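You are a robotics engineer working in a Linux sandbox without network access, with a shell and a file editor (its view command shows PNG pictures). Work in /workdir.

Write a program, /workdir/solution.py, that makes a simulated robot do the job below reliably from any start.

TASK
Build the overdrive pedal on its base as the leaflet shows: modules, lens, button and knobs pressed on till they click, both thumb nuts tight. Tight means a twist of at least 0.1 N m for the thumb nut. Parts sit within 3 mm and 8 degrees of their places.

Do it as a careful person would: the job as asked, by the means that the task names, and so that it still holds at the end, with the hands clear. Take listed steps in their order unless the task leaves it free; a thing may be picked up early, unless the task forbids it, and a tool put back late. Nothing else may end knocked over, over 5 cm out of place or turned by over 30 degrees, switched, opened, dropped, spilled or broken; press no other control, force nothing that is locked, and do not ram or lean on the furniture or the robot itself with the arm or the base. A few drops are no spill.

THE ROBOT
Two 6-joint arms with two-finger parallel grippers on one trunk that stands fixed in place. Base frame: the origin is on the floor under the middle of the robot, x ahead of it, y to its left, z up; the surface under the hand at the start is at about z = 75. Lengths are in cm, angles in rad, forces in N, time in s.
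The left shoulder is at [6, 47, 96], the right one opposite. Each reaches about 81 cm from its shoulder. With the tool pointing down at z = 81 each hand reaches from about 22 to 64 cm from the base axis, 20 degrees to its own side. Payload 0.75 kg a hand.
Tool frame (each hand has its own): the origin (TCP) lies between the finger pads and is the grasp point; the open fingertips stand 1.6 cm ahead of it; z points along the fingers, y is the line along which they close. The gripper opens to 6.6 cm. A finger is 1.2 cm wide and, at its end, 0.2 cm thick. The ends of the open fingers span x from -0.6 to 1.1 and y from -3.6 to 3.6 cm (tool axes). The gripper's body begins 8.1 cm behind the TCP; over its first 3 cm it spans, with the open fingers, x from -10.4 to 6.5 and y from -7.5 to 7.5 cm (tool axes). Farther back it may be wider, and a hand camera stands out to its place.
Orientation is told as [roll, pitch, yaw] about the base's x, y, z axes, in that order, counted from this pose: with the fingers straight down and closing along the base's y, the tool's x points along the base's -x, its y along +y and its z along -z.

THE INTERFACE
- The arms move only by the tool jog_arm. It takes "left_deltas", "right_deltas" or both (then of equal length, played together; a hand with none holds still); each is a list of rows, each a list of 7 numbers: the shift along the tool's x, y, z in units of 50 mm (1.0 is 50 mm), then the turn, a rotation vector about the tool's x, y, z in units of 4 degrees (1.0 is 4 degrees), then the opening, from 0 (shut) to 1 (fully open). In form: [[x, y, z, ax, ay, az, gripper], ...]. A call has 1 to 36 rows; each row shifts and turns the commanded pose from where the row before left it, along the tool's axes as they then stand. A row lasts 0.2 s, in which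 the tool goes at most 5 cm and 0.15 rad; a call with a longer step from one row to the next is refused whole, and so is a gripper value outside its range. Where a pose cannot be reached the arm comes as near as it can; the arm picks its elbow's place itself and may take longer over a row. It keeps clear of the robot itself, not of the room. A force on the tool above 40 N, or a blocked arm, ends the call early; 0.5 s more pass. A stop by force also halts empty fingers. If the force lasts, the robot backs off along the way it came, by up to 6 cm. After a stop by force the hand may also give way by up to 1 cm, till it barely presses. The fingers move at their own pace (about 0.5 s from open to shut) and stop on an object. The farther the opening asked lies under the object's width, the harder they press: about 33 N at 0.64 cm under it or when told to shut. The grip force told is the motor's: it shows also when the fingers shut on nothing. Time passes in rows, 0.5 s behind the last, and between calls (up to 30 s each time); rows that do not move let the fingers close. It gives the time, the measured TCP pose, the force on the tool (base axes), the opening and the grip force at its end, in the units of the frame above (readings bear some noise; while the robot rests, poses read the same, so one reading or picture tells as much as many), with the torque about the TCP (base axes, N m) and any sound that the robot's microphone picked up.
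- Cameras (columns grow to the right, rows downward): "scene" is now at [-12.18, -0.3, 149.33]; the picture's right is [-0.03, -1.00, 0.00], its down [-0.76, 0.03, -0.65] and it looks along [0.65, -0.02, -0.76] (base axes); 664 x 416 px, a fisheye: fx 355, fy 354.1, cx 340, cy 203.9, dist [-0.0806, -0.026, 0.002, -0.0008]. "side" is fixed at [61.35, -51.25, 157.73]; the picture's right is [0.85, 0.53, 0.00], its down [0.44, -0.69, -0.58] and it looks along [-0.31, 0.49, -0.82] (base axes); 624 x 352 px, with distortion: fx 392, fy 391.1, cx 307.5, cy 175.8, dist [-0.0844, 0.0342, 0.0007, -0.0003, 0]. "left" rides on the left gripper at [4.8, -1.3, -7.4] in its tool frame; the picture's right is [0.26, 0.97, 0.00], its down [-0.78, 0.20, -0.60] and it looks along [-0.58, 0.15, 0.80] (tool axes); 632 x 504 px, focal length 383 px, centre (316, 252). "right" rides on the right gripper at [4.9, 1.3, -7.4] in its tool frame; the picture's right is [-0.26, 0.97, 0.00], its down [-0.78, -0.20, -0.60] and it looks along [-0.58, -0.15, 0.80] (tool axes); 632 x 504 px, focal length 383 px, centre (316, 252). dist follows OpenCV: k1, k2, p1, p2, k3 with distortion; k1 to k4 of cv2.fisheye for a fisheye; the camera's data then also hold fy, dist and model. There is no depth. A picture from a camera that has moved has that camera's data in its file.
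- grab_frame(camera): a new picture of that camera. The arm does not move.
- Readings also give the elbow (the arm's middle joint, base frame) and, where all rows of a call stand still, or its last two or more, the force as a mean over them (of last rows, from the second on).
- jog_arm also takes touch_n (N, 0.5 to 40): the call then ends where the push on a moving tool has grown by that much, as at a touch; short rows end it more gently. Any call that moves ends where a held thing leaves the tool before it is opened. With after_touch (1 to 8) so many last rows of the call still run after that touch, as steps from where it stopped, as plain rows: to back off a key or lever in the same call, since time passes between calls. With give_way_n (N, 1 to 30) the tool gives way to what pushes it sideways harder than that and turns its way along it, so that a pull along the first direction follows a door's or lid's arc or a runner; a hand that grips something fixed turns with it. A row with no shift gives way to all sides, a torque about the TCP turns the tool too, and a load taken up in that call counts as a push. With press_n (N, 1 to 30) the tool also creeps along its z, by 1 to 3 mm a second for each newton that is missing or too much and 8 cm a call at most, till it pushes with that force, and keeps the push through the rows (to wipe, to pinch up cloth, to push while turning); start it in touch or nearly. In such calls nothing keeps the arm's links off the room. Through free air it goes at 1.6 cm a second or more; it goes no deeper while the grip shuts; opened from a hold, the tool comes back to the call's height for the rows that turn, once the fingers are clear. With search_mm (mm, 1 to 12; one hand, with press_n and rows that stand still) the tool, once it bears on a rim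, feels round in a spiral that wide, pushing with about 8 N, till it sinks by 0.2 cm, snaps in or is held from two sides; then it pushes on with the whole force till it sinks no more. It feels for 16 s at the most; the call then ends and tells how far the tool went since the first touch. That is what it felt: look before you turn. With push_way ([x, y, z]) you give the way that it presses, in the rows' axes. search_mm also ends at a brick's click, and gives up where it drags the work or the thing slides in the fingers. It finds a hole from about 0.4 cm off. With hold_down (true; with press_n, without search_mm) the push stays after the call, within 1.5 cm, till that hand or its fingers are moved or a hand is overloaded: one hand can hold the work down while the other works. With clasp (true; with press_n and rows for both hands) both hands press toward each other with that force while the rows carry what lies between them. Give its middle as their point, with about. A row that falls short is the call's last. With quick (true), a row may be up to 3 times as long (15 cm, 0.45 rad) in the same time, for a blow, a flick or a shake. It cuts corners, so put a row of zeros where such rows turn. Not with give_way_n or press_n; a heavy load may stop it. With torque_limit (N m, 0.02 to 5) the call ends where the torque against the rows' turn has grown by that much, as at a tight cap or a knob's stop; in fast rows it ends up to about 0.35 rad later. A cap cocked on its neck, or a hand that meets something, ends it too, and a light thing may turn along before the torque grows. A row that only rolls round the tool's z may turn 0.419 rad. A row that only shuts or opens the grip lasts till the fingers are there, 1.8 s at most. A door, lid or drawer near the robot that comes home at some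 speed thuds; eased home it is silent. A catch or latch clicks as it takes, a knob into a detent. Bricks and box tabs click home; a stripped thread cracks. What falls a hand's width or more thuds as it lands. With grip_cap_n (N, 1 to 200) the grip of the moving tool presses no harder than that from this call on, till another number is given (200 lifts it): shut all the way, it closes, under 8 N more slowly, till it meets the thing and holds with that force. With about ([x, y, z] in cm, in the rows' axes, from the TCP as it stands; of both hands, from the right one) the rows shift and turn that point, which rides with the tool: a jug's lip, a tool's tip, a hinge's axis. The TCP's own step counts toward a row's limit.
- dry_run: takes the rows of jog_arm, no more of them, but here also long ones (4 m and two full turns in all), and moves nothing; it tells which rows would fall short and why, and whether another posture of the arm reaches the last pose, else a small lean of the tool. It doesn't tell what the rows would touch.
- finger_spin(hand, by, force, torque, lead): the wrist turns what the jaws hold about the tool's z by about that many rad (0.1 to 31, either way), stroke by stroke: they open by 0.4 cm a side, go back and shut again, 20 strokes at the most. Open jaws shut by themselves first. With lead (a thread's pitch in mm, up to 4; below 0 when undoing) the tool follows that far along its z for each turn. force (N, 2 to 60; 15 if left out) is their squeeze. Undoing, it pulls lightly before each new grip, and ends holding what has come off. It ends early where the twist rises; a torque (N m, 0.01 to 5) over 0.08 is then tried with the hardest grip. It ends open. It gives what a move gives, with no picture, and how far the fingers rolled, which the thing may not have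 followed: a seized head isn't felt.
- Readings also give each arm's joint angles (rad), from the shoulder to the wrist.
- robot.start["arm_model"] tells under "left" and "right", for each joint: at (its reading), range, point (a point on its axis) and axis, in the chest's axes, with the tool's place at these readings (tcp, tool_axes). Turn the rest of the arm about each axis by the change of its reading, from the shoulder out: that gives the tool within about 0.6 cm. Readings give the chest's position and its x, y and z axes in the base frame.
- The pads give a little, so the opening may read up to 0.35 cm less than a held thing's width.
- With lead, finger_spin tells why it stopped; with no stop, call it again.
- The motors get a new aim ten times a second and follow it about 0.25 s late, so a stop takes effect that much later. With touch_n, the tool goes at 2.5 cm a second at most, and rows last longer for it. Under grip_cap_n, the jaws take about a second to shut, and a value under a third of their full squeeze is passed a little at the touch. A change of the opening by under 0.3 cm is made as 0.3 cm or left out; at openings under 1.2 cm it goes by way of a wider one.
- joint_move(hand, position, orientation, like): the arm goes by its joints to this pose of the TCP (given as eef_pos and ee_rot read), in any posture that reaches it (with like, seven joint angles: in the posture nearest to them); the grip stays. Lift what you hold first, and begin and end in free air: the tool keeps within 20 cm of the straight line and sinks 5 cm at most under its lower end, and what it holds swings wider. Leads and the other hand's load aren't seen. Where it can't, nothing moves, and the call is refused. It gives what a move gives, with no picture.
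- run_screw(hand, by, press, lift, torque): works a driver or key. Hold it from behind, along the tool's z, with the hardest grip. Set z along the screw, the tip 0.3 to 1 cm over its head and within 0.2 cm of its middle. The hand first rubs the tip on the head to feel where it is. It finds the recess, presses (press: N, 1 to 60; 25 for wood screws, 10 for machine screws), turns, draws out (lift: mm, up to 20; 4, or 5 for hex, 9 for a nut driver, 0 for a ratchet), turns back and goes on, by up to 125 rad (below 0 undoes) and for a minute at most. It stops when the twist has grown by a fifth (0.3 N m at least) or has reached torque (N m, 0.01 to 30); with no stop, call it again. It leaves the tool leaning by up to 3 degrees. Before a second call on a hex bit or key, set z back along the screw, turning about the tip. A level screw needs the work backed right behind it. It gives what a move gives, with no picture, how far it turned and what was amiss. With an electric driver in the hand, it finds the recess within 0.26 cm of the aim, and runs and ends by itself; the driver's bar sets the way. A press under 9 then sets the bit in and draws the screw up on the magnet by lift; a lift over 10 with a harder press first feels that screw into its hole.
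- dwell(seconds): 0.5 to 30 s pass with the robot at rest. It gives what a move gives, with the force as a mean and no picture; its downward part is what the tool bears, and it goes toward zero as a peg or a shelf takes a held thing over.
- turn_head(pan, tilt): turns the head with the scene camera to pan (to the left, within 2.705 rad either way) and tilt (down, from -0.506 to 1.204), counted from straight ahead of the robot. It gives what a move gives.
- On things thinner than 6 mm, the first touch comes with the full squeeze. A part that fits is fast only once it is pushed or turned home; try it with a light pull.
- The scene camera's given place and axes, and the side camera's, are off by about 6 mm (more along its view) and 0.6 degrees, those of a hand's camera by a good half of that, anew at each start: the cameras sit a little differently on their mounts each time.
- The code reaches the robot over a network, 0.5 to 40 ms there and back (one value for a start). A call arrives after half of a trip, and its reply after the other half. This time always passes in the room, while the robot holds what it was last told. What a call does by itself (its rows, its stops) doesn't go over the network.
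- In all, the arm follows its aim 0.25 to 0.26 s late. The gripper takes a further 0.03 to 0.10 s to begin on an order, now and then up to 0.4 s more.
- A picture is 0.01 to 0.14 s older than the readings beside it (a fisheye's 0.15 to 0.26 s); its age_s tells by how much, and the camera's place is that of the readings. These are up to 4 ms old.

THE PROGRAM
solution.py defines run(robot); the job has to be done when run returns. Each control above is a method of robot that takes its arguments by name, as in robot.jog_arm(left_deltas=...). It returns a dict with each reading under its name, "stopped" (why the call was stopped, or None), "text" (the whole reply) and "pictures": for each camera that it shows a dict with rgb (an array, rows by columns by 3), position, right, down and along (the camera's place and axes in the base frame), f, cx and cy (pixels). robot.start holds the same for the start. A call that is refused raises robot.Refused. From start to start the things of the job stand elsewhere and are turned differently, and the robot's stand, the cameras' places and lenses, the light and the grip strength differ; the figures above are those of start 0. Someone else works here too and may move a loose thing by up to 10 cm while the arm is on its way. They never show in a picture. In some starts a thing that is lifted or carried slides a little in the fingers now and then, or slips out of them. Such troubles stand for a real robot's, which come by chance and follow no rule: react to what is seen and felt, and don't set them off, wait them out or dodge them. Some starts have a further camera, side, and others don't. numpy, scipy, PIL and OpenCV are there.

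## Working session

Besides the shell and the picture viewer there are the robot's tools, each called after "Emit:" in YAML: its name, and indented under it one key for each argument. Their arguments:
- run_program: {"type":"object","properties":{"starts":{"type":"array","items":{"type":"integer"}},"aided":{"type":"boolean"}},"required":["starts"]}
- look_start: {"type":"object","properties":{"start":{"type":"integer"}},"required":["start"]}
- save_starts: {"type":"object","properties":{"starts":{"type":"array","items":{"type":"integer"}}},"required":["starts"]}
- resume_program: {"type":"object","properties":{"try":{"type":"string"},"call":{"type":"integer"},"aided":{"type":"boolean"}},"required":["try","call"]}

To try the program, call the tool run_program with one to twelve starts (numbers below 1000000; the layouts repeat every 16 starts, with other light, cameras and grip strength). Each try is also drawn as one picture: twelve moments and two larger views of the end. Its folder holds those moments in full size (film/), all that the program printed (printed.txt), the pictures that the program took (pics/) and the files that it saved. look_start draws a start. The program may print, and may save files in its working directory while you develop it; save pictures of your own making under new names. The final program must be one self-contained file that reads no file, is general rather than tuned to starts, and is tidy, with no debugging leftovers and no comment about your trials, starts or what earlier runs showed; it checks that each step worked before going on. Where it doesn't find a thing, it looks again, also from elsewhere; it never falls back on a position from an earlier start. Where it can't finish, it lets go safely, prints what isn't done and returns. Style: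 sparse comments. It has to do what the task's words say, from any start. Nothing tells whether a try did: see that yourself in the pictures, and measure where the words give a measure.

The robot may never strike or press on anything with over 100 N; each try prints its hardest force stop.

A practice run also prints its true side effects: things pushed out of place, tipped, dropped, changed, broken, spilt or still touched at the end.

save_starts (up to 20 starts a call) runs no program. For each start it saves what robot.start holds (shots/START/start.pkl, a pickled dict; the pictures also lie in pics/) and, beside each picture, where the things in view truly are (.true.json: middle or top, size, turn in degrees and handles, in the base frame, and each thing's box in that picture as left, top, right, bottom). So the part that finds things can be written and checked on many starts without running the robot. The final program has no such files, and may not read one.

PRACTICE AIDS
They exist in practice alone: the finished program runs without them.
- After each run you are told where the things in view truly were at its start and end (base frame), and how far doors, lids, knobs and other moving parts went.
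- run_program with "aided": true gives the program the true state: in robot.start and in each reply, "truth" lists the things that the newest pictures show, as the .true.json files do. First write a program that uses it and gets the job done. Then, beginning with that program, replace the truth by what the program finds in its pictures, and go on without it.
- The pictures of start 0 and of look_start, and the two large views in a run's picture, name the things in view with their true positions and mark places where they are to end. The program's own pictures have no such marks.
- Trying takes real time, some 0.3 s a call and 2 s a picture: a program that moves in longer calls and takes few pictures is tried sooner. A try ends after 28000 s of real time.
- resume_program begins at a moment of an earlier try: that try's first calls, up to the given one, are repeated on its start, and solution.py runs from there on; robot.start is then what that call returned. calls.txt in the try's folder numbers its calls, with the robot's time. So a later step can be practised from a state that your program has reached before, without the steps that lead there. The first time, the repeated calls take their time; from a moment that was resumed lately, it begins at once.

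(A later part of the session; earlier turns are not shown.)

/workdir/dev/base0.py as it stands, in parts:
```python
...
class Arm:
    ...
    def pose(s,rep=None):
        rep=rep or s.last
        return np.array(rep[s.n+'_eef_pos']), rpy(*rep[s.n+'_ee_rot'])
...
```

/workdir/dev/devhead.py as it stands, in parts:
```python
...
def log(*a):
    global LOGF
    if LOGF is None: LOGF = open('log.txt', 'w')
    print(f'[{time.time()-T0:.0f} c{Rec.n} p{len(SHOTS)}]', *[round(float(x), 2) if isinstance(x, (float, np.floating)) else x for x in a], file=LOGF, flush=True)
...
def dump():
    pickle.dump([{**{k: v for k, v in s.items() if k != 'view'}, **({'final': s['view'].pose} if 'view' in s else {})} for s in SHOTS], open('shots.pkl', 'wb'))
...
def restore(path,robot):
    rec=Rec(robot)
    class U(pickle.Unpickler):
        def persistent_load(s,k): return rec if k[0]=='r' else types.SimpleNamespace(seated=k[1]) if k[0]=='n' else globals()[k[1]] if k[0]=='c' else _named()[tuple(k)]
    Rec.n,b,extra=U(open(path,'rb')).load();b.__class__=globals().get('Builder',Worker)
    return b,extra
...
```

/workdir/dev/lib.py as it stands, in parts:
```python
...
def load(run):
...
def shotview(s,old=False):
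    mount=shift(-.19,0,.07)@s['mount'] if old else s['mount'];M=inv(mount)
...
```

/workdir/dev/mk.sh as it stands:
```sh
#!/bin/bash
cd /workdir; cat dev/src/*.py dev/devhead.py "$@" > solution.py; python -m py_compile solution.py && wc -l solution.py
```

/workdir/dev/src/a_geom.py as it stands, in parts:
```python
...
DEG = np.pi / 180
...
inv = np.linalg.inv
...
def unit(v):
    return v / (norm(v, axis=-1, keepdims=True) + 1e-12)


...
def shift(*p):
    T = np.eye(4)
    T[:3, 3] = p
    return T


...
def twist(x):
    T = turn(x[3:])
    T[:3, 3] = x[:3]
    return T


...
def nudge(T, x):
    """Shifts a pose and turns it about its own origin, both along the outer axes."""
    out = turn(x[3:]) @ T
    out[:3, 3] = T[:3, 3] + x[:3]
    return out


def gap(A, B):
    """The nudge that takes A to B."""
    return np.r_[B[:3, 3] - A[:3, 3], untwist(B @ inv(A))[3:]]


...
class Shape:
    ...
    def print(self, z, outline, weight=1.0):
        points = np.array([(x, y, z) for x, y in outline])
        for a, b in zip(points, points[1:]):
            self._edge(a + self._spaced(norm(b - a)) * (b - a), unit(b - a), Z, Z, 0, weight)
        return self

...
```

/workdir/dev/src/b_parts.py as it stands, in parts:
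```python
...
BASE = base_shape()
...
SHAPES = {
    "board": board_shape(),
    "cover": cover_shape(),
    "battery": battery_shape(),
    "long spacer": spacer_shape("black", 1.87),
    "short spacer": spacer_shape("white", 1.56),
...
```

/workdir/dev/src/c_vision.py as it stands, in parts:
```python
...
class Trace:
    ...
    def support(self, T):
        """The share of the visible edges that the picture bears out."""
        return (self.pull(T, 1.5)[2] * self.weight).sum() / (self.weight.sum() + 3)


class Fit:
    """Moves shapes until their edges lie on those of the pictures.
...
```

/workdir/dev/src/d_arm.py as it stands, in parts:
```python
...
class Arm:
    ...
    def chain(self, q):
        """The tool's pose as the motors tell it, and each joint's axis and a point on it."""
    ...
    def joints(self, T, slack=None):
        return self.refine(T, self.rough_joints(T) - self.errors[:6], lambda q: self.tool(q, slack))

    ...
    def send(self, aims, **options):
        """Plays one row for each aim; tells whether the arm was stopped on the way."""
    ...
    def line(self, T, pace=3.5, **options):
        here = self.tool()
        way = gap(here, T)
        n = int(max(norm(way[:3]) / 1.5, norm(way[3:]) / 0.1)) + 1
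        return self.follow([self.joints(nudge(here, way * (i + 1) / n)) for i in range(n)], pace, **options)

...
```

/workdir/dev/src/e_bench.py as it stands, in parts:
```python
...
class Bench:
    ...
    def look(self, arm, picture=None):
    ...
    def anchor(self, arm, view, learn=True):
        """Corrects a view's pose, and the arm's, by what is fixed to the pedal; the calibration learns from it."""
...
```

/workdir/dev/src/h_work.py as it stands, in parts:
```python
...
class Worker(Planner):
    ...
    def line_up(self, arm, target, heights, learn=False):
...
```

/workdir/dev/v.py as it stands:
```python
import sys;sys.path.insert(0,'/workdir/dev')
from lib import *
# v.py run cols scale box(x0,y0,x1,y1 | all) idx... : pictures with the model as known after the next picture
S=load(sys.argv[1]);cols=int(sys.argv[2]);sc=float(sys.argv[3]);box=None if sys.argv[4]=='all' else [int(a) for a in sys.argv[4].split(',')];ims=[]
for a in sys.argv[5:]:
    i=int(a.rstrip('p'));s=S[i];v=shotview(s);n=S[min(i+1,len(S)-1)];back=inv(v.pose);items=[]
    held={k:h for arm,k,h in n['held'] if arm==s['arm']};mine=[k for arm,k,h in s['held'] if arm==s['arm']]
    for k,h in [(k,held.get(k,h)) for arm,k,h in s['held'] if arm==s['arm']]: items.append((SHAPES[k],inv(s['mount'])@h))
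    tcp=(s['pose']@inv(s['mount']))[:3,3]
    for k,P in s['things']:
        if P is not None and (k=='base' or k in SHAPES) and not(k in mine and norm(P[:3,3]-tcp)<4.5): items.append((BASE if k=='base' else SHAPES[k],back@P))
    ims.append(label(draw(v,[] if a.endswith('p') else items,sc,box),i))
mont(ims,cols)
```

```bash
cd /workdir; W=500 dev/L
```

```text
/workdir/runs/016_start0
[0 c100 p0] move long spacer left final 0.01 (33.7,16.7) yaw -47 pitch 0 st 41.0 -> (42.4,14.2) yaw -45 pitch 0 st 49.1 w 1.2 open 2.4 hold [0.36 0. 0.97]
[3 c102 p1] sight long spacer 0.07 [-0.73 -4.54 -0. 0. 0. 0. ] 0.05
[3 c102 p1] LOST the long spacer is not where it was
[15 c112 p6] move long spacer left final 0.01 (35.3,11.9) yaw -45 pitch -0 st 45.8 -> (42.4,14.2) yaw -45 pitch 0 st 49.1 w 1.2 open 2.4 hold [0.36 0. 0.97]
[18 c114 p7] sight long spacer 1.01 [-0.07 0.37 0.09 -0.02 -0.07 -0. ] 0.05
[19 c116 p8] sight long spacer 1.01 [ 0.14 0.2 0.03 -0.07 -0.1 -0. ] 0.05
[21 c118 p8] at grip [-0.06 -0.31 -0.06 0.03 -0.09 0.21]
[22 c119 p8] gripped 1.09 1.2 33.2 [-0.4 1.58 -1.27 0.35 0.19 0.31]
[24 c121 p9] gauge long spacer 0.82 48.32 [-1.35 0.02 -0.81 0.12 -0.67 -0. ] width 1.09
[26 c122 p9] CHECKPOINT held call 122
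[26 c123 p10] anchor True [0.82] [164.] [ 0.37 0.33 -0.02 0.1 -0.03 -0.23]
[26 c123 p10] gauge long spacer 0.77 48.32 [-0. -0.01 -0.01 0.01 -0.04 0. ] width 1.09
[26 c123 p10] off [-0.84 3.88 62.58 0.21 -0.02 0.16]
[30 c128 p11] anchor True [0.85] [169.] [-0.71 -0.49 -0.15 0.02 0.08 -0.03]
[30 c128 p11] gauge long spacer 0.79 48.32 [ 0.01 -0.01 -0.02 0.01 -0.01 0. ] width 1.09
[30 c128 p11] off [-0.23 0.1 60.09 0.17 -0.06 -0.33]
[34 c133 p12] anchor True [0.85] [161.] [ 0.18 0.56 -1.34 0.05 0.08 0.07]
[34 c133 p12] gauge long spacer 0.79 48.32 [ 0.01 -0. -0.02 0.01 -0.03 0. ] width 1.09
[34 c133 p12] off [ 0.73 0.72 55.48 -0.05 -0.1 0.22]
[92 c134 p12] < jog_arm {'press_n': 8, 'push_way': [0.03788164405019901, 0.06092911303834179, 0.9974229916271337], 'search_mm': 4} None the left tool went since the first touch: [0.08, -0.82, -0.01]
[92 c134 p12] SEARCH 21.6 [ 8.34 -11.28 -0.74 -2.02 -2.14 0.68] [ 4.6 -2.2 7.5] 1.09 None ['stopped', 'text', 'clock', 'the left tool went since the first touch', 'chest position', 'chest axes', 'head pan, tilt', 'truth', 'pictures']
[92 c134 p12] oint angles: [0.71, 0.716, 0.0, 1.426, 0.066, 0.937, 0.024]
left_elbow: [24.3, 31.21, 114.7]
right_eef_pos: [31.84, -39.78, 96.82]
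right_ee_rot: [0.016, -0.066, 0.277]
right_wrist_force: [0.3, 0.3, -0.4]
right_mean force: [0.23, 0.07, -0.1]
right_ft_torque: [0.0, -0.01, -0.02]
right_grip_width: 6.59
right_grasp_force: 0.0
right_joint angles: [0.26, -0.29, 0.0, 2.19, 0.019, 1.176, -0.026]
right_elbow: [3.19, -47.69, 126.41]
left joints allow a turn about the tool's z of: [2.967, -2.967]
the left tool went since the first touch: [0.08, -0.82, -0.01]
chest position: [0.01, -0.01, 95.99]
chest axes: [[1.0, 0.0, 0.0001], [0.0, 1.0, 0.0001], [-0.0001, -0.0001, 1.0]]
head pan, tilt: [-0.035, 0.867]
[93 c135 p13] anchor True [0.55] [173.] [-0.15 -0.32 -0.53 0.1 0.03 -0.01]
[93 c135 p13] gauge long spacer 0.57 49.2 [-0.18 -0.04 -0.06 0. 0.29 0. ] width 1.09
[93 c135 p13] off [ 8.28 -11.73 -1.19 -1.71 -1.9 0.67]
[93 c135 p13] [('long spacer', [43.7, 13.3, 77.4], 101.0, 1, [76.4, 78.3]), ('long spacer', [40.4, 36.5, 76.8], 125.0, 0, [75.9, 77.8])]
[95 c136 p13] zero rows [ 0.03 -1.73 2.92 0.03 -2.2 -0.02] [ 4.2 -3. 7.7]
[107 c137 p13] up [-5.76 1.96 59.56 0.99 0.86 -1.25] [-0.1 -0.1 -2.1]
[107 c138 p14] anchor True [0.72] [149.] [ 0.15 -0.74 2.2 0.11 -0.24 -0.16]
[107 c138 p14] gauge long spacer 0.75 49.26 [ 0.14 0.02 -0.12 -0. 0.37 0. ] width 1.09
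[107 c138 p14] off [-5.64 3.85 61.89 1.37 0.87 -1.41]
[112 c143 p15] anchor True [0.79] [168.] [-0.18 0.31 2. -0.07 0.07 0.53]
[112 c143 p15] gauge long spacer 0.77 49.29 [ 0.04 0.01 -0.07 0.01 0.18 -0. ] width 1.09
[112 c143 p15] off [-0.48 1.39 61.3 0.44 0.16 0.19]
[119 c148 p16] anchor True [0.79] [169.] [-0.21 0.07 -0.16 0.06 0. -0.19]
[119 c148 p16] gauge long spacer 0.77 49.31 [ 0.03 -0. -0.04 0. 0.12 -0. ] width 1.09
[119 c148 p16] off [-0.31 -0.13 56.95 -0.07 0.32 0.27]
[143 c149 p16] < jog_arm {'press_n': 8, 'push_way': [0.045295449683444365, 0.07369040962178298, 0.9962519991276079], 'search_mm': 4} stopped in row 2 (left hand): it sank and bears again, or is held from two sides; the commanded pose is now the measured one the left tool went since the first touch: [0.51, -0.19, -5.2] / stopped in row 2 (left hand): it sank and bears again, or is held from two sides; the commanded pose is now the measured one
[143 c149 p16] SEARCH 9.7 [ 6.38 -5.03 3.66 -0.6 -0.28 0.21] [0.1 1.4 4.2] 1.09 stopped in row 2 (left hand): it sank and bears again, or is held from two sides; the commanded pose is now the measured one ['stopped', 'text', 'clock', 'the left tool went since the first touch', 'chest position', 'chest axes', 'head pan, tilt', 'stopped in row 2 (left hand)', 'truth', 'pictures']
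[143 c149 p16] 9, 96.84]
right_ee_rot: [0.016, -0.068, 0.278]
right_wrist_force: [0.7, -0.2, -0.2]
right_mean force: [0.14, -0.04, -0.11]
right_ft_torque: [0.01, -0.01, 0.01]
right_grip_width: 6.59
right_grasp_force: 0.0
right_joint angles: [0.258, -0.291, 0.0, 2.19, 0.019, 1.176, -0.026]
right_elbow: [3.19, -47.69, 126.41]
left joints allow a turn about the tool's z of: [2.967, -2.967]
the left tool went since the first touch: [0.51, -0.19, -5.2]
chest position: [0.01, -0.0, 95.99]
chest axes: [[1.0, 0.0, 0.0001], [0.0, 1.0, 0.0], [-0.0001, 0.0, 1.0]]
head pan, tilt: [-0.035, 0.867]
stopped in row 2 (left hand): it sank and bears again, or is held from two sides; the commanded pose is now the measured one
[143 c150 p17] anchor True [0.73] [178.] [-0.11 -0.15 -0.3 -0.05 0.19 -0.08]
[143 c150 p17] gauge long spacer 0.5 49.3 [ 0.11 -0.03 -0.03 -0.02 -0.01 0. ] width 1.09
[143 c150 p17] off [ 6.13 -5.14 3.39 -0.64 -0.11 0.13]
[143 c150 p17] [('long spacer', [43.4, 13.9, 77.4], 100.0, 1, [76.4, 78.3]), ('long spacer', [40.4, 36.5, 76.8], 125.0, 0, [75.9, 77.8])]
[146 c151 p17] zero rows [-0.32 -0.28 0.42 1.75 -0.61 -1.08] [-0.6 0. 0.2]
[156 c152 p17] up [-0.55 -0.42 66.79 -0.31 -0.22 -0. ] [ 0.8 -1.2 -1.3]
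[156 c153 p18] anchor True [0.78] [192.] [ 1.13 -0.57 -0.5 0.13 -0.03 0.09]
[156 c153 p18] gauge long spacer 0.77 49.33 [-0.08 0.03 -0.08 0.02 0.12 -0. ] width 1.09
[156 c153 p18] off [ 0.66 -1.01 66.37 -0.1 -0.15 0.08]
[161 c158 p19] anchor True [0.79] [165.] [-0.89 0.08 -0.66 0.13 0.14 -0.07]
[161 c158 p19] gauge long spacer 0.77 49.34 [-0.01 0.01 -0. 0.01 0.06 -0. ] width 1.09
[161 c158 p19] off [-0.89 0.01 59.78 0.15 0.37 -0.27]
[166 c163 p20] anchor True [0.77] [159.] [ 1.08 0.07 1.13 -0.07 -0.11 0.01]
[166 c163 p20] gauge long spacer 0.77 49.34 [-0. -0. 0.01 0.01 0.03 -0. ] width 1.09
[166 c163 p20] off [ 0.06 0.89 55.72 -0.02 0.02 0.35]
[220 c164 p20] < jog_arm {'press_n': 8, 'push_way': [0.012336080232142676, 0.06578861834171715, 0.9977573246131548], 'search_mm': 4} None the left tool went since the first touch: [0.03, 0.02, -0.02]
[220 c164 p20] SEARCH 20.7 [ 1.08 0.25 3.32 0.34 1.62 -2.15] [-11. 3.3 9. ] 1.09 None ['stopped', 'text', 'clock', 'the left tool went since the first touch', 'chest position', 'chest axes', 'head pan, tilt', 'truth', 'pictures']
[220 c164 p20] joint angles: [0.695, 0.705, 0.0, 1.447, 0.089, 0.979, -0.054]
left_elbow: [24.4, 31.6, 114.98]
right_eef_pos: [31.84, -39.79, 96.85]
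right_ee_rot: [0.016, -0.068, 0.276]
right_wrist_force: [0.3, 0.3, 0.2]
right_mean force: [0.07, -0.03, -0.06]
right_ft_torque: [-0.02, -0.01, -0.02]
right_grip_width: 6.59
right_grasp_force: 0.2
right_joint angles: [0.258, -0.291, 0.0, 2.19, 0.019, 1.176, -0.026]
right_elbow: [3.19, -47.69, 126.41]
left joints allow a turn about the tool's z of: [2.967, -2.967]
the left tool went since the first touch: [0.03, 0.02, -0.02]
chest position: [-0.01, -0.0, 95.99]
chest axes: [[1.0, 0.0, 0.0004], [0.0, 1.0, 0.0], [-0.0004, 0.0, 1.0]]
head pan, tilt: [-0.035, 0.867]
[221 c165 p21] anchor True [0.65] [149.] [-0.8 0.35 -0.54 0.41 -0.14 0.02]
[221 c165 p21] gauge long spacer 0.62 49.36 [-0.1 -0.05 -0.02 -0.04 0.12 0. ] width 1.09
[221 c165 p21] off [ 0.33 0.56 2.82 0.86 1.54 -2.12]
[221 c165 p21] [('long spacer', [42.8, 14.5, 77.4], 97.0, 2, [76.4, 78.3]), ('long spacer', [40.4, 36.5, 76.8], 125.0, 0, [75.9, 77.8])]
[224 c166 p21] zero rows [-0.27 0.88 -0.74 0.66 -0.52 -2.69] [-12.3 3. 8.6]
[238 c167 p21] up [14.81 8.92 63.02 0.07 -1.45 2.41] [ 0.7 -0.5 -1. ]
```

```bash
cd /workdir; python dev/v.py 016_start0 3 0.8 all 12 13 16 17 20 21; cat runs/016_start0/calls.txt | sed -n 130,136p | cut -c1-250; ls runs/016_start0
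```

```text
130 170.9 s jog_arm
131 171.6 s jog_arm
132 172.3 s jog_arm
133 172.3 s grab_frame
134 193.9 s jog_arm
135 194.0 s grab_frame
136 194.9 s jog_arm
calls.txt
ck_held.pkl
film
film.png
log.txt
pics
printed.txt
shots.pkl
solution.pyTraceback (most recent call last):
  File "/workdir/dev/v.py", line 6, in <module>
    i=int(a.rstrip('p'));s=S[i];v=shotview(s);n=S[min(i+1,len(S)-1)];back=inv(v.pose);items=[]
                           ~^^^
IndexError: list index out of range
```

View /tmp/a.png

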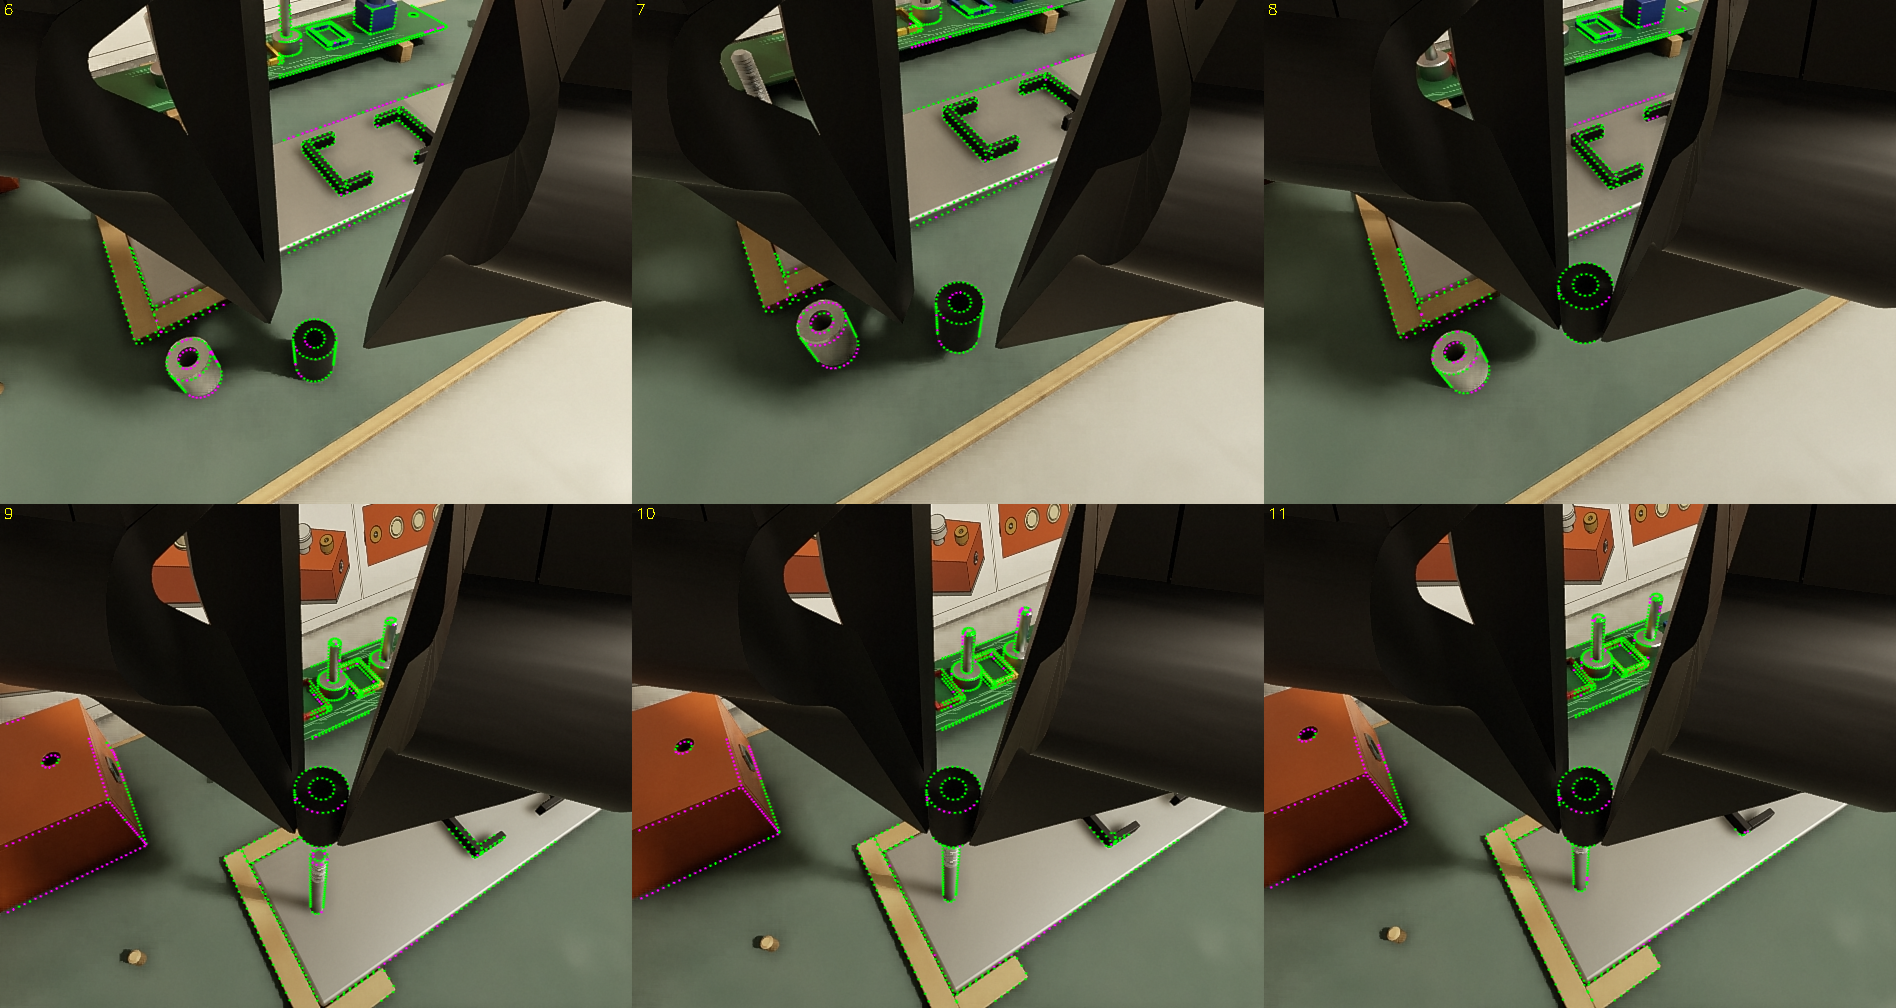

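```bash
cd /workdir; python dev/v.py 016_start0 3 0.8 all 11 12 15 16 19 20
```

```text
(no output)
```

View /tmp/a.png

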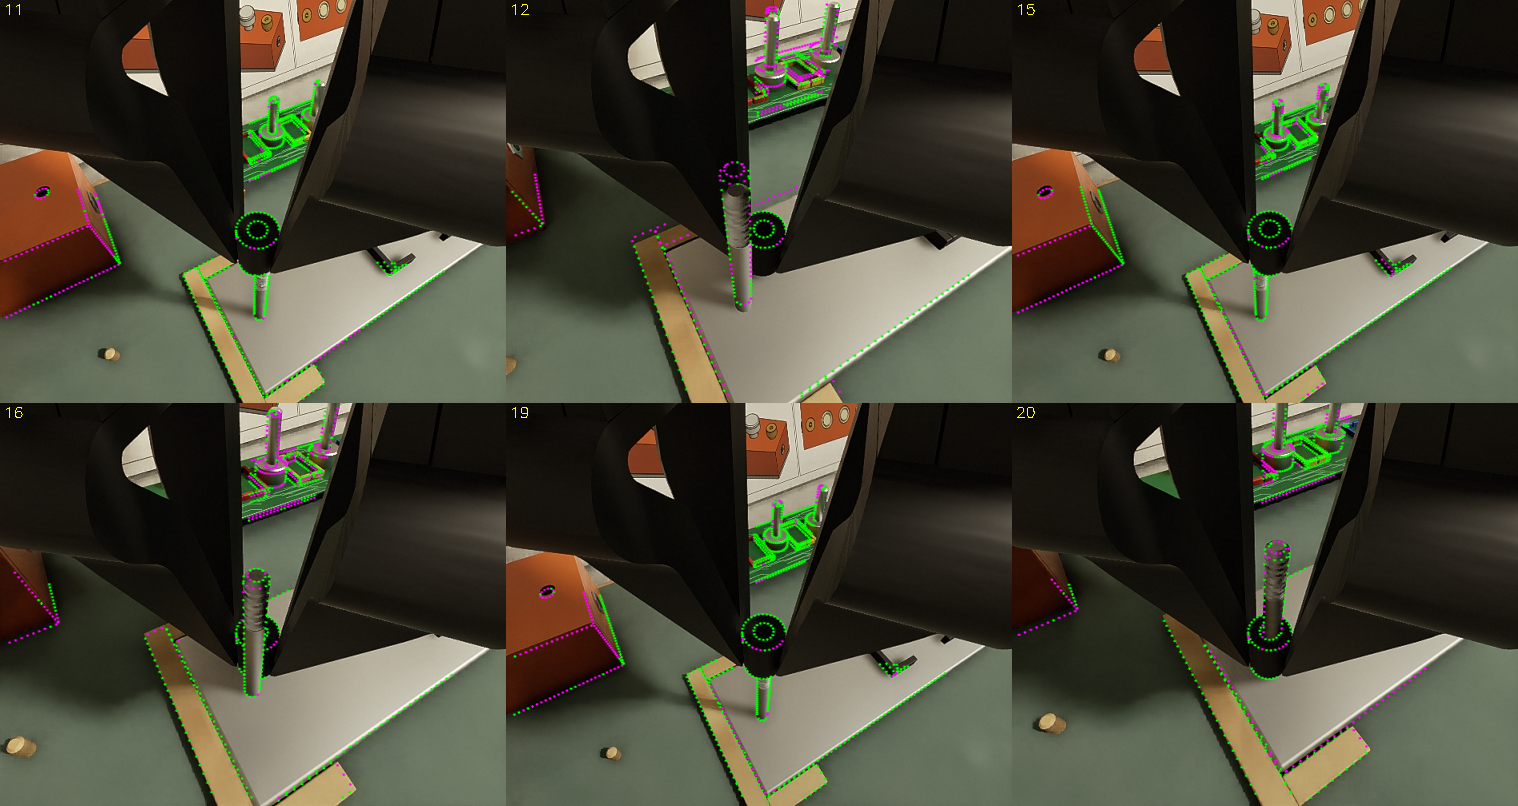

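```bash
cd /workdir; cat dev/lib.py | head -80; python dev/v.py 016_start0 3 2.6 220,180,440,420 20p 20 16 7 8 8p
```

```text
import os
os.environ["OMP_NUM_THREADS"]=os.environ["OPENBLAS_NUM_THREADS"]="1"
import glob,pickle,os
_d=os.path.dirname(__file__)
for _f in sorted(glob.glob(_d+'/src/*.py')): exec(compile(open(_f).read(),_f,'exec'))
np.set_printoptions(precision=3,suppress=True,linewidth=220)
def rpy_(r): return turn(Z*r[2])@turn(Y*r[1])@turn(X*r[0])@np.diag([-1.,1,-1,1])
def toolpose(r,h): return shift(*r[h+'_eef_pos'])@rpy_(r[h+'_ee_rot'])
def campose(p): return axes_pose(p['position'],[p['right'],p['down'],p['along']])
def draw(view,items,s=2,box=None,rot=True):
    "items: (shape,T cam frame)"
    im=cv2.resize(view.rgb[...,::-1],None,fx=s,fy=s,interpolation=cv2.INTER_CUBIC)
    for sh,T in items:
        t=Trace(view,sh,T,[(a,b,0) for a,b in items if b is not T]).search(3)
        if not len(t.uv): continue
        tr=t.pull(T,1.5)[2]
        for u,w in zip((t.uv+.5)*s-.5,tr): cv2.circle(im,tuple(int(v*16) for v in u),10 if s<3 else 16,(0,255,0) if w>0.35 else (255,0,255),-1,cv2.LINE_AA,4)
    if box is not None:
        b=[int(v*s) for v in box];pad=cv2.copyMakeBorder(im,1000,1000,1000,1000,0);im=pad[b[1]+1000:b[1]+1000+int((box[3]-box[1])*s),b[0]+1000:b[0]+1000+int((box[2]-box[0])*s)]
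    return cv2.rotate(im,cv2.ROTATE_180) if rot else im
def mont(ims,cols,out='/tmp/a.png'):
    h=max(i.shape[0] for i in ims);w=max(i.shape[1] for i in ims)
    ims=[cv2.copyMakeBorder(i,0,h-i.shape[0],0,w-i.shape[1],0) for i in ims]
    while len(ims)%cols: ims.append(ims[0]*0)
    cv2.imwrite(out,np.vstack([np.hstack(ims[r:r+cols]) for r in range(0,len(ims),cols)]))
def label(im,t): im=np.ascontiguousarray(im);cv2.putText(im,str(t),(3,14),0,0.5,(0,255,255),1);return im
def mkview(pic,r,h):
    M=inv(campose(pic))@toolpose(r,h);w=r[h+'_grip_width']
    return View(pic['rgb'],383,np.array([315.5,251.5]),campose(pic),[(F[s],M@shift(0,s*w/2,0),.35) for s in(1,-1) for F in(FINGERS,KNUCKLES)],(lambda t:np.array([-.1,-.16]) if t is None else t)(mat_tint(pic['rgb'])))
def fill(view,shape,T,lab,val=None):
    for c,p in sorted(zip(shape.corners,shape.paints),key=lambda a:-norm(apply(T,a[0].mean(0)))-100*(np.ptp(a[0][:,0])>15)):
        q=apply(T,c);q=q[q[:,2]>1]
        if len(q)>2: cv2.fillConvexPoly(lab,cv2.convexHull(np.clip(view.pixel(q),-3000,3000).astype(np.int32)),p if val is None else val)
def truthpose(t):
    n=t['name'].split()[-1];n={'spacer':t['name']}.get(n,n);T=shift(*t['centre'])@turn(Z*t['yaw']*DEG)@turn(Y*t['tilt']*DEG)
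    if n in('board','cover'): T[2,3]=t['foot_top_z'][0]
    return n,T
def log(*a): print(*[round(float(x),2) if isinstance(x,(float,np.floating)) else x for x in a])
class Fake:
    "kinematic stand-in for offline checks"
    class Refused(Exception): pass
    def __init__(s,start): s.start=start
def load(run):
    return pickle.load(open(glob.glob(f'/workdir/runs/{run if "start" in run else run+"*"}/shots.pkl')[0],'rb'))
def shotview(s,old=False):
    mount=shift(-.19,0,.07)@s['mount'] if old else s['mount'];M=inv(mount)
    v=View(cv2.imdecode(s['png'],1),383,np.array([315.5,251.5]),s.get('final',s['pose']),[(F[k],M@shift(0,k*s['width']/2,0),.1) for k in(1,-1) for F in(FINGERS,KNUCKLES)],s['balance'])
    v.anchored=not np.allclose(s.get('final',s['pose']),s['pose']);v.doubt=.05 if v.anchored else .15;return v
def survey(run):
    S=load(run);cal=pickle.load(open(glob.glob(f'/workdir/runs/{run}/cal.pkl')[0],'rb'))
    from types import SimpleNamespace as NS
    st=pickle.load(open('/workdir/shots/%d/start.pkl'%(int(run.split('start')[1])%16),'rb'));st.update(cal['start'])
    b=Planner(Fake(st));b.base=Thing('base',cal['base'],BASE);b.things=[b.base];V=[];truth={}
    for i,s in enumerate(S):
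        k=s['arm']=='right'
        for t in s['truth'] or []: truth[(t['name'],)+tuple(np.round(t['centre'][:2]))]=t
        if not np.allclose(s['mount'],cal['mounts'][k]): continue
        v=shotview(s,old=int(run[:3])<=12);v.i=i
        if v.anchored: v.pose=cal['base']@inv(s['things'][0][1])@v.pose if i+1>=len(S) else cal['base']@inv(S[i+1]['things'][0][1])@v.pose
        else: v.pose=b.arms[k].tool(s['q'],s['slack'],cal['errors'][k])@s['mount']
        V.append(v)
    real=shift(round((cal['base'][0,3]-2.7)/5)*5+2.7,round(cal['base'][1,3]/5)*5,76.33)@turn(-Z*90*DEG)
    return b,V,[(n,cal['base']@inv(real)@T) for n,T in map(truthpose,[t for t in truth.values() if 'yaw' in t and 'tilt' in t])]
```

View /tmp/a.png

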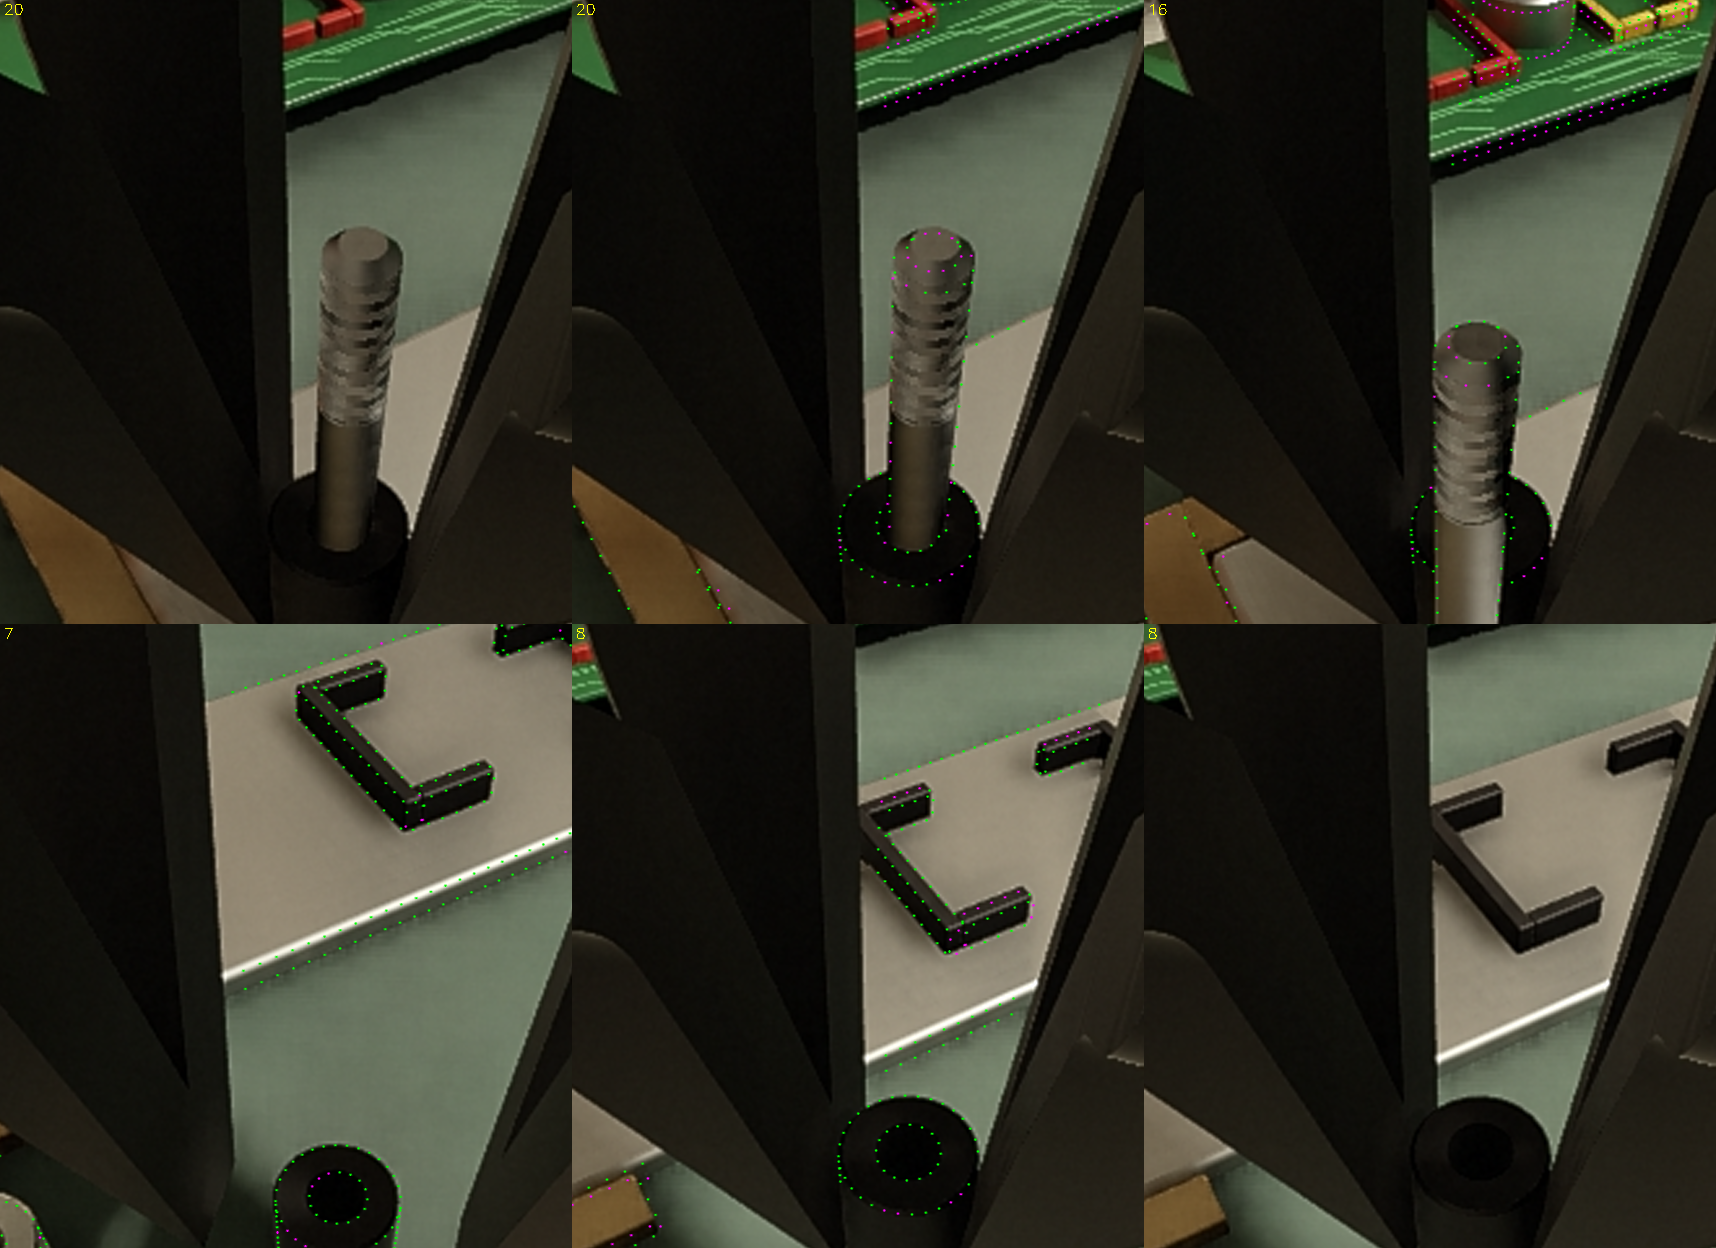

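```bash
cd /workdir; cat > /tmp/t.py <<'EOF'
import sys;sys.path.insert(0,'/workdir/dev')
from lib import *
S=load('016_start0')
for i in (7,8,9,11,12,16,20):
    s=S[i];v=shotview(s);base=s['things'][0][1]
    others=[(SHAPES[k],inv(s['mount'])@h,0.05) for a,k,h in s['held']]
    res=[]
    for dz in (-0.3,0,0.3):
        T0=inv(v.pose)@shift(0,0,-dz)@base
        f=Fit([(v,BASE)],lambda x:[twist(x)@T0],[.5,.5,.5,.02,.02,.02],(10,6,4,3,3),hiding=lambda v:others)
        tool=inv(f.poses[0])@inv(s['mount']);t0=inv(base)@v.pose@inv(s['mount'])
        res.append((gap(t0,tool)*np.repeat((10,1/DEG),3)).round(2));print(i,dz,res[-1],round(f.support[0],2),round(f.seen[0]),'tool z',tool[2,3].round(2))
    for a,k,h in s['held']:
        back=inv(s['mount'])
        for dz in(-.3,.3):
            ray=unit(h[:3,3]-s['mount'][:3,3])
            f=Fit([(v,SHAPES[k])],lambda x:[back@nudge(h,x)],[.5,.5,.5,.01,.01,.01],(8,4,3,3),np.r_[ray*dz,0,0,0],hiding=lambda v:[(BASE,inv(v.pose)@base,0.03)])
            print('   hold',h[:3,3],f.x[:3]*10,f.support, np.sqrt(np.diag(f.cov))[:3]*10)
EOF
python /tmp/t.py
```

```text
7 -0.3 [ 0.81 -2.02 -0.21  0.38 -0.13  0.99] 0.72 155 tool z 2.61
7 0 [-0.07 -0.15 -0.66  0.58  0.05 -0.08] 0.73 162 tool z 2.57
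7 0.3 [-0.06 -0.14 -0.62  0.55  0.05 -0.08] 0.73 162 tool z 2.57
8 -0.3 [-0.22 -1.34  0.05 -0.35 -0.98  0.48] 0.75 137 tool z 4.18
8 0 [ 0.53 -0.72 -0.56  0.37  0.2   0.08] 0.8 139 tool z 4.12
8 0.3 [ 0.54 -0.71 -0.51  0.34  0.2   0.09] 0.8 139 tool z 4.13
   hold [0.508 0.    1.094] [-1.36   0.024 -0.795] [np.float64(0.8202341940558227)] [0.208 0.082 0.385]
   hold [0.508 0.    1.094] [-1.362  0.024 -0.789] [np.float64(0.819160312994487)] [0.208 0.083 0.385]
9 -0.3 [ 0.55  0.74  0.24 -0.5   0.39 -0.04] 0.83 166 tool z 8.23
9 0 [ 0.55  0.74  0.25 -0.51  0.39 -0.04] 0.83 166 tool z 8.23
9 0.3 [ 0.57  0.77  0.26 -0.53  0.4  -0.04] 0.83 166 tool z 8.23
   hold [0.373 0.002 1.013] [ 0.068 -0.033 -0.145] [np.float64(0.7662657408518966)] [0.208 0.082 0.39 ]
   hold [0.373 0.002 1.013] [ 0.068 -0.033 -0.145] [np.float64(0.7662973517677881)] [0.209 0.082 0.39 ]
11 -0.3 [ 0.3   0.46  0.06 -0.34  0.22 -0.01] 0.85 160 tool z 7.5
11 0 [ 0.51  0.75  0.16 -0.57  0.39 -0.02] 0.85 160 tool z 7.51
11 0.3 [ 0.52  0.76  0.16 -0.57  0.39 -0.02] 0.85 160 tool z 7.51
   hold [0.374 0.    1.011] [ 0.078 -0.024 -0.154] [np.float64(0.7876776117574736)] [0.207 0.082 0.386]
   hold [0.374 0.    1.011] [ 0.081 -0.027 -0.153] [np.float64(0.786734029313059)] [0.207 0.082 0.386]
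12 -0.3 [ 0.02  0.27 -1.9  -0.5   0.46 -0.04] 0.53 173 tool z 1.64
12 0 [ 0.05 -0.4   3.    1.1  -0.45 -0.23] 0.56 174 tool z 2.13
12 0.3 [ 0.26  0.53  2.53  0.43 -0.12  0.05] 0.63 173 tool z 2.09
   hold [0.375 0.    1.009] [ 0.371 -0.108 -0.9  ] [np.float64(0.7445514974542304)] [0.272 0.093 0.491]
   hold [0.375 0.    1.009] [-0.775  0.061  0.719] [np.float64(0.7519315886293187)] [0.52  0.135 0.766]
16 -0.3 [-0.1  -0.12 -1.58  0.35 -0.17  0.05] 0.65 177 tool z 2.1
16 0 [ 0.19  0.34 -1.1  -0.86  0.49  0.07] 0.75 177 tool z 2.15
16 0.3 [ 0.54  0.86 -0.65 -2.41  1.4   0.13] 0.74 170 tool z 2.19
   hold [ 0.377 -0.002  0.979] [ 0.289 -0.067 -0.468] [np.float64(0.6797061611657057)] [0.294 0.107 0.484]
   hold [ 0.377 -0.002  0.979] [ 0.288 -0.067 -0.464] [np.float64(0.6790166833249276)] [0.293 0.107 0.483]
20 -0.3 [-0.21 -0.33 -1.45  0.97 -0.71  0.31] 0.61 149 tool z 2.03
20 0 [-0.03 -0.02 -0.46  0.14 -0.02  0.14] 0.71 152 tool z 2.13
20 0.3 [ 0.26  0.35  0.72 -0.81  0.85 -0.04] 0.67 150 tool z 2.25
   hold [ 0.378 -0.002  0.969] [-0.047 -0.051 -0.106] [np.float64(0.7535415519040438)] [0.235 0.097 0.451]
   hold [ 0.378 -0.002  0.969] [-0.041 -0.043 -0.112] [np.float64(0.7592120526250318)] [0.234 0.093 0.451]
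```

```bash
cd /workdir
cat > dev/x3.py <<'EOF'
REC = []
def rec(b, arm, tag, pic=False):
    r = arm.reply; d = dict(tag=tag, q=arm.q.copy(), aim=arm.aim.copy(), F=arm.force, M=np.array(r[arm.name + '_ft_torque']), chain=arm.chain(arm.q), slack=arm.slack, pred=arm.tool(errors=arm.errors))
    if pic:
        v = b.look(arm); d['ok'] = b.anchor(arm, v, False); d['true'] = arm.tool(); d['sup'] = b.last.support
    REC.append(d); pickle.dump(REC, open('rec.pkl', 'wb'))
    log(tag, (arm.aim - arm.q) * 1e3, arm.force, d['M'], gap(TARGET, arm.tool() @ arm.hold) * np.repeat((10, 1 / DEG), 3), d.get('sup', ''))
@guarded
def run(robot):
    global TARGET
    b, e = restore('/workdir/runs/016_start0/ck_held.pkl', robot)
    arm = b.arms[0]; TARGET = target = e['target']; entry = 5.36
    b.line_up(arm, target, [entry + 0.7, entry + 0.3, None]); rec(b, arm, 'above', True)
    for h in (0.1, -0.1, -0.3, -0.6, -1.0, -1.6):
        arm.line(shift(0, 0, entry + h) @ target @ inv(arm.hold), 0.2); rec(b, arm, f'h{h}', True)
    if gap(target, arm.tool() @ arm.hold)[2] > entry - 1: return
    a0 = arm.q + arm.SAG
    for j, amp in enumerate((0.02, 0.0, 0.02, 0.04, 0.03, 0.04)):
        for s in (0.5, 1, 0, -0.5, -1, 0) if amp else ():
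            a = a0 + np.eye(6)[j] * amp * s
            arm.send([(arm.aim + a) / 2, a, a]); rec(b, arm, f'j{j} {s}', abs(s) == 1)
    arm.aim = arm.aim
    for h in (3, 2, 1, 0.5, 0.2):
        arm.line(shift(0, 0, h) @ target @ inv(arm.hold), 0.4); rec(b, arm, f'h{h}', h < 1)
    q0 = arm.joints(shift(0, 0, 0.15) @ target @ inv(arm.hold)); a0 = q0 + arm.SAG
    T, axes, pivots = arm.chain(q0); J = np.cross(axes, T[:3, 3] - pivots)
    K = np.array([43, 265, 227, 10.4, 37, 10.4]) * 100
    for f in (5, 10, 15, 20, 25, 30, 20, 10, 0):
        a = a0 - J[:, 2] * f / K
        arm.send([(arm.aim + a) / 2, a, a]); rec(b, arm, f'f{f}', True)
EOF
dev/mk.sh dev/x3.py
```

```text
1698 solution.py
```

Emit:
resume_program:
  try: "016_start0"
  call: 122
  aided: true

```text
start 0: the program ran to its end; ended at 235 s after 89 calls; force stops 0; side effects: pedal low0 is still touched; picture: runs/017_start0/film.png
truly, at the start (base frame, cm): block battery middle [35.0, -25.1, 76.7], turned -85.0 degrees; long spacer middle [34.1, 17.0, 76.8], turned 104.0 degrees; long spacer middle [40.4, 36.5, 76.8], turned 125.0 degrees; pedal circuit board middle [52.0, 5.0, 78.8], turned -90.0 degrees; short spacer middle [37.0, 15.4, 76.7], turned -59.0 degrees; short spacer middle [46.1, 34.3, 76.7], turned -54.0 degrees; pedal cover middle [51.8, 30.5, 78.2], turned -90.0 degrees; tone module middle [53.4, -18.2, 76.5], turned 93.0 degrees; tone module middle [53.8, -21.0, 76.6], turned -96.0 degrees; tone module middle [44.3, -25.2, 76.5], turned 1.0 degrees; thumb nut middle [44.2, -15.0, 76.5], turned -47.0 degrees; thumb nut middle [53.7, -14.7, 76.5], turned 18.0 degrees; lamp lens middle [42.5, -19.2, 76.4], turned -23.0 degrees; foot button middle [44.3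, -31.6, 76.5], turned 173.0 degrees; pedal knob middle [49.5, -10.4, 76.8], turned 159.0 degrees; pedal knob middle [48.5, -15.8, 76.8], turned 88.0 degrees
truly, at the end (base frame, cm): block battery middle [34.8, -24.9, 76.7], turned -85.0 degrees; long spacer middle [42.3, 14.8, 78.5], turned 99.0 degrees; long spacer middle [40.0, 36.7, 76.8], turned 125.0 degrees; pedal circuit board middle [51.7, 5.2, 78.8], turned -90.0 degrees; short spacer middle [36.7, 15.6, 76.7], turned -59.0 degrees; short spacer middle [45.7, 34.5, 76.7], turned -54.0 degrees; pedal cover middle [51.5, 30.7, 78.2], turned -90.0 degrees; tone module middle [53.1, -17.9, 76.5], turned 94.0 degrees; tone module middle [53.6, -20.7, 76.6], turned -96.0 degrees; tone module middle [44.1, -25.0, 76.5], turned 1.0 degrees; thumb nut middle [43.9, -14.8, 76.5], turned -47.0 degrees; thumb nut middle [53.4, -14.4, 76.5], turned 19.0 degrees; lamp lens middle [42.3, -19.0, 76.4], turned -22.0 degrees; foot button middle [44.1, -31.4, 76.5], turned 174.0 degrees; pedal knob middle [49.2, -10.1, 76.8], turned 159.0 degrees; pedal knob middle [48.2, -15.6, 76.8], turned 89.0 degrees
208 s
```

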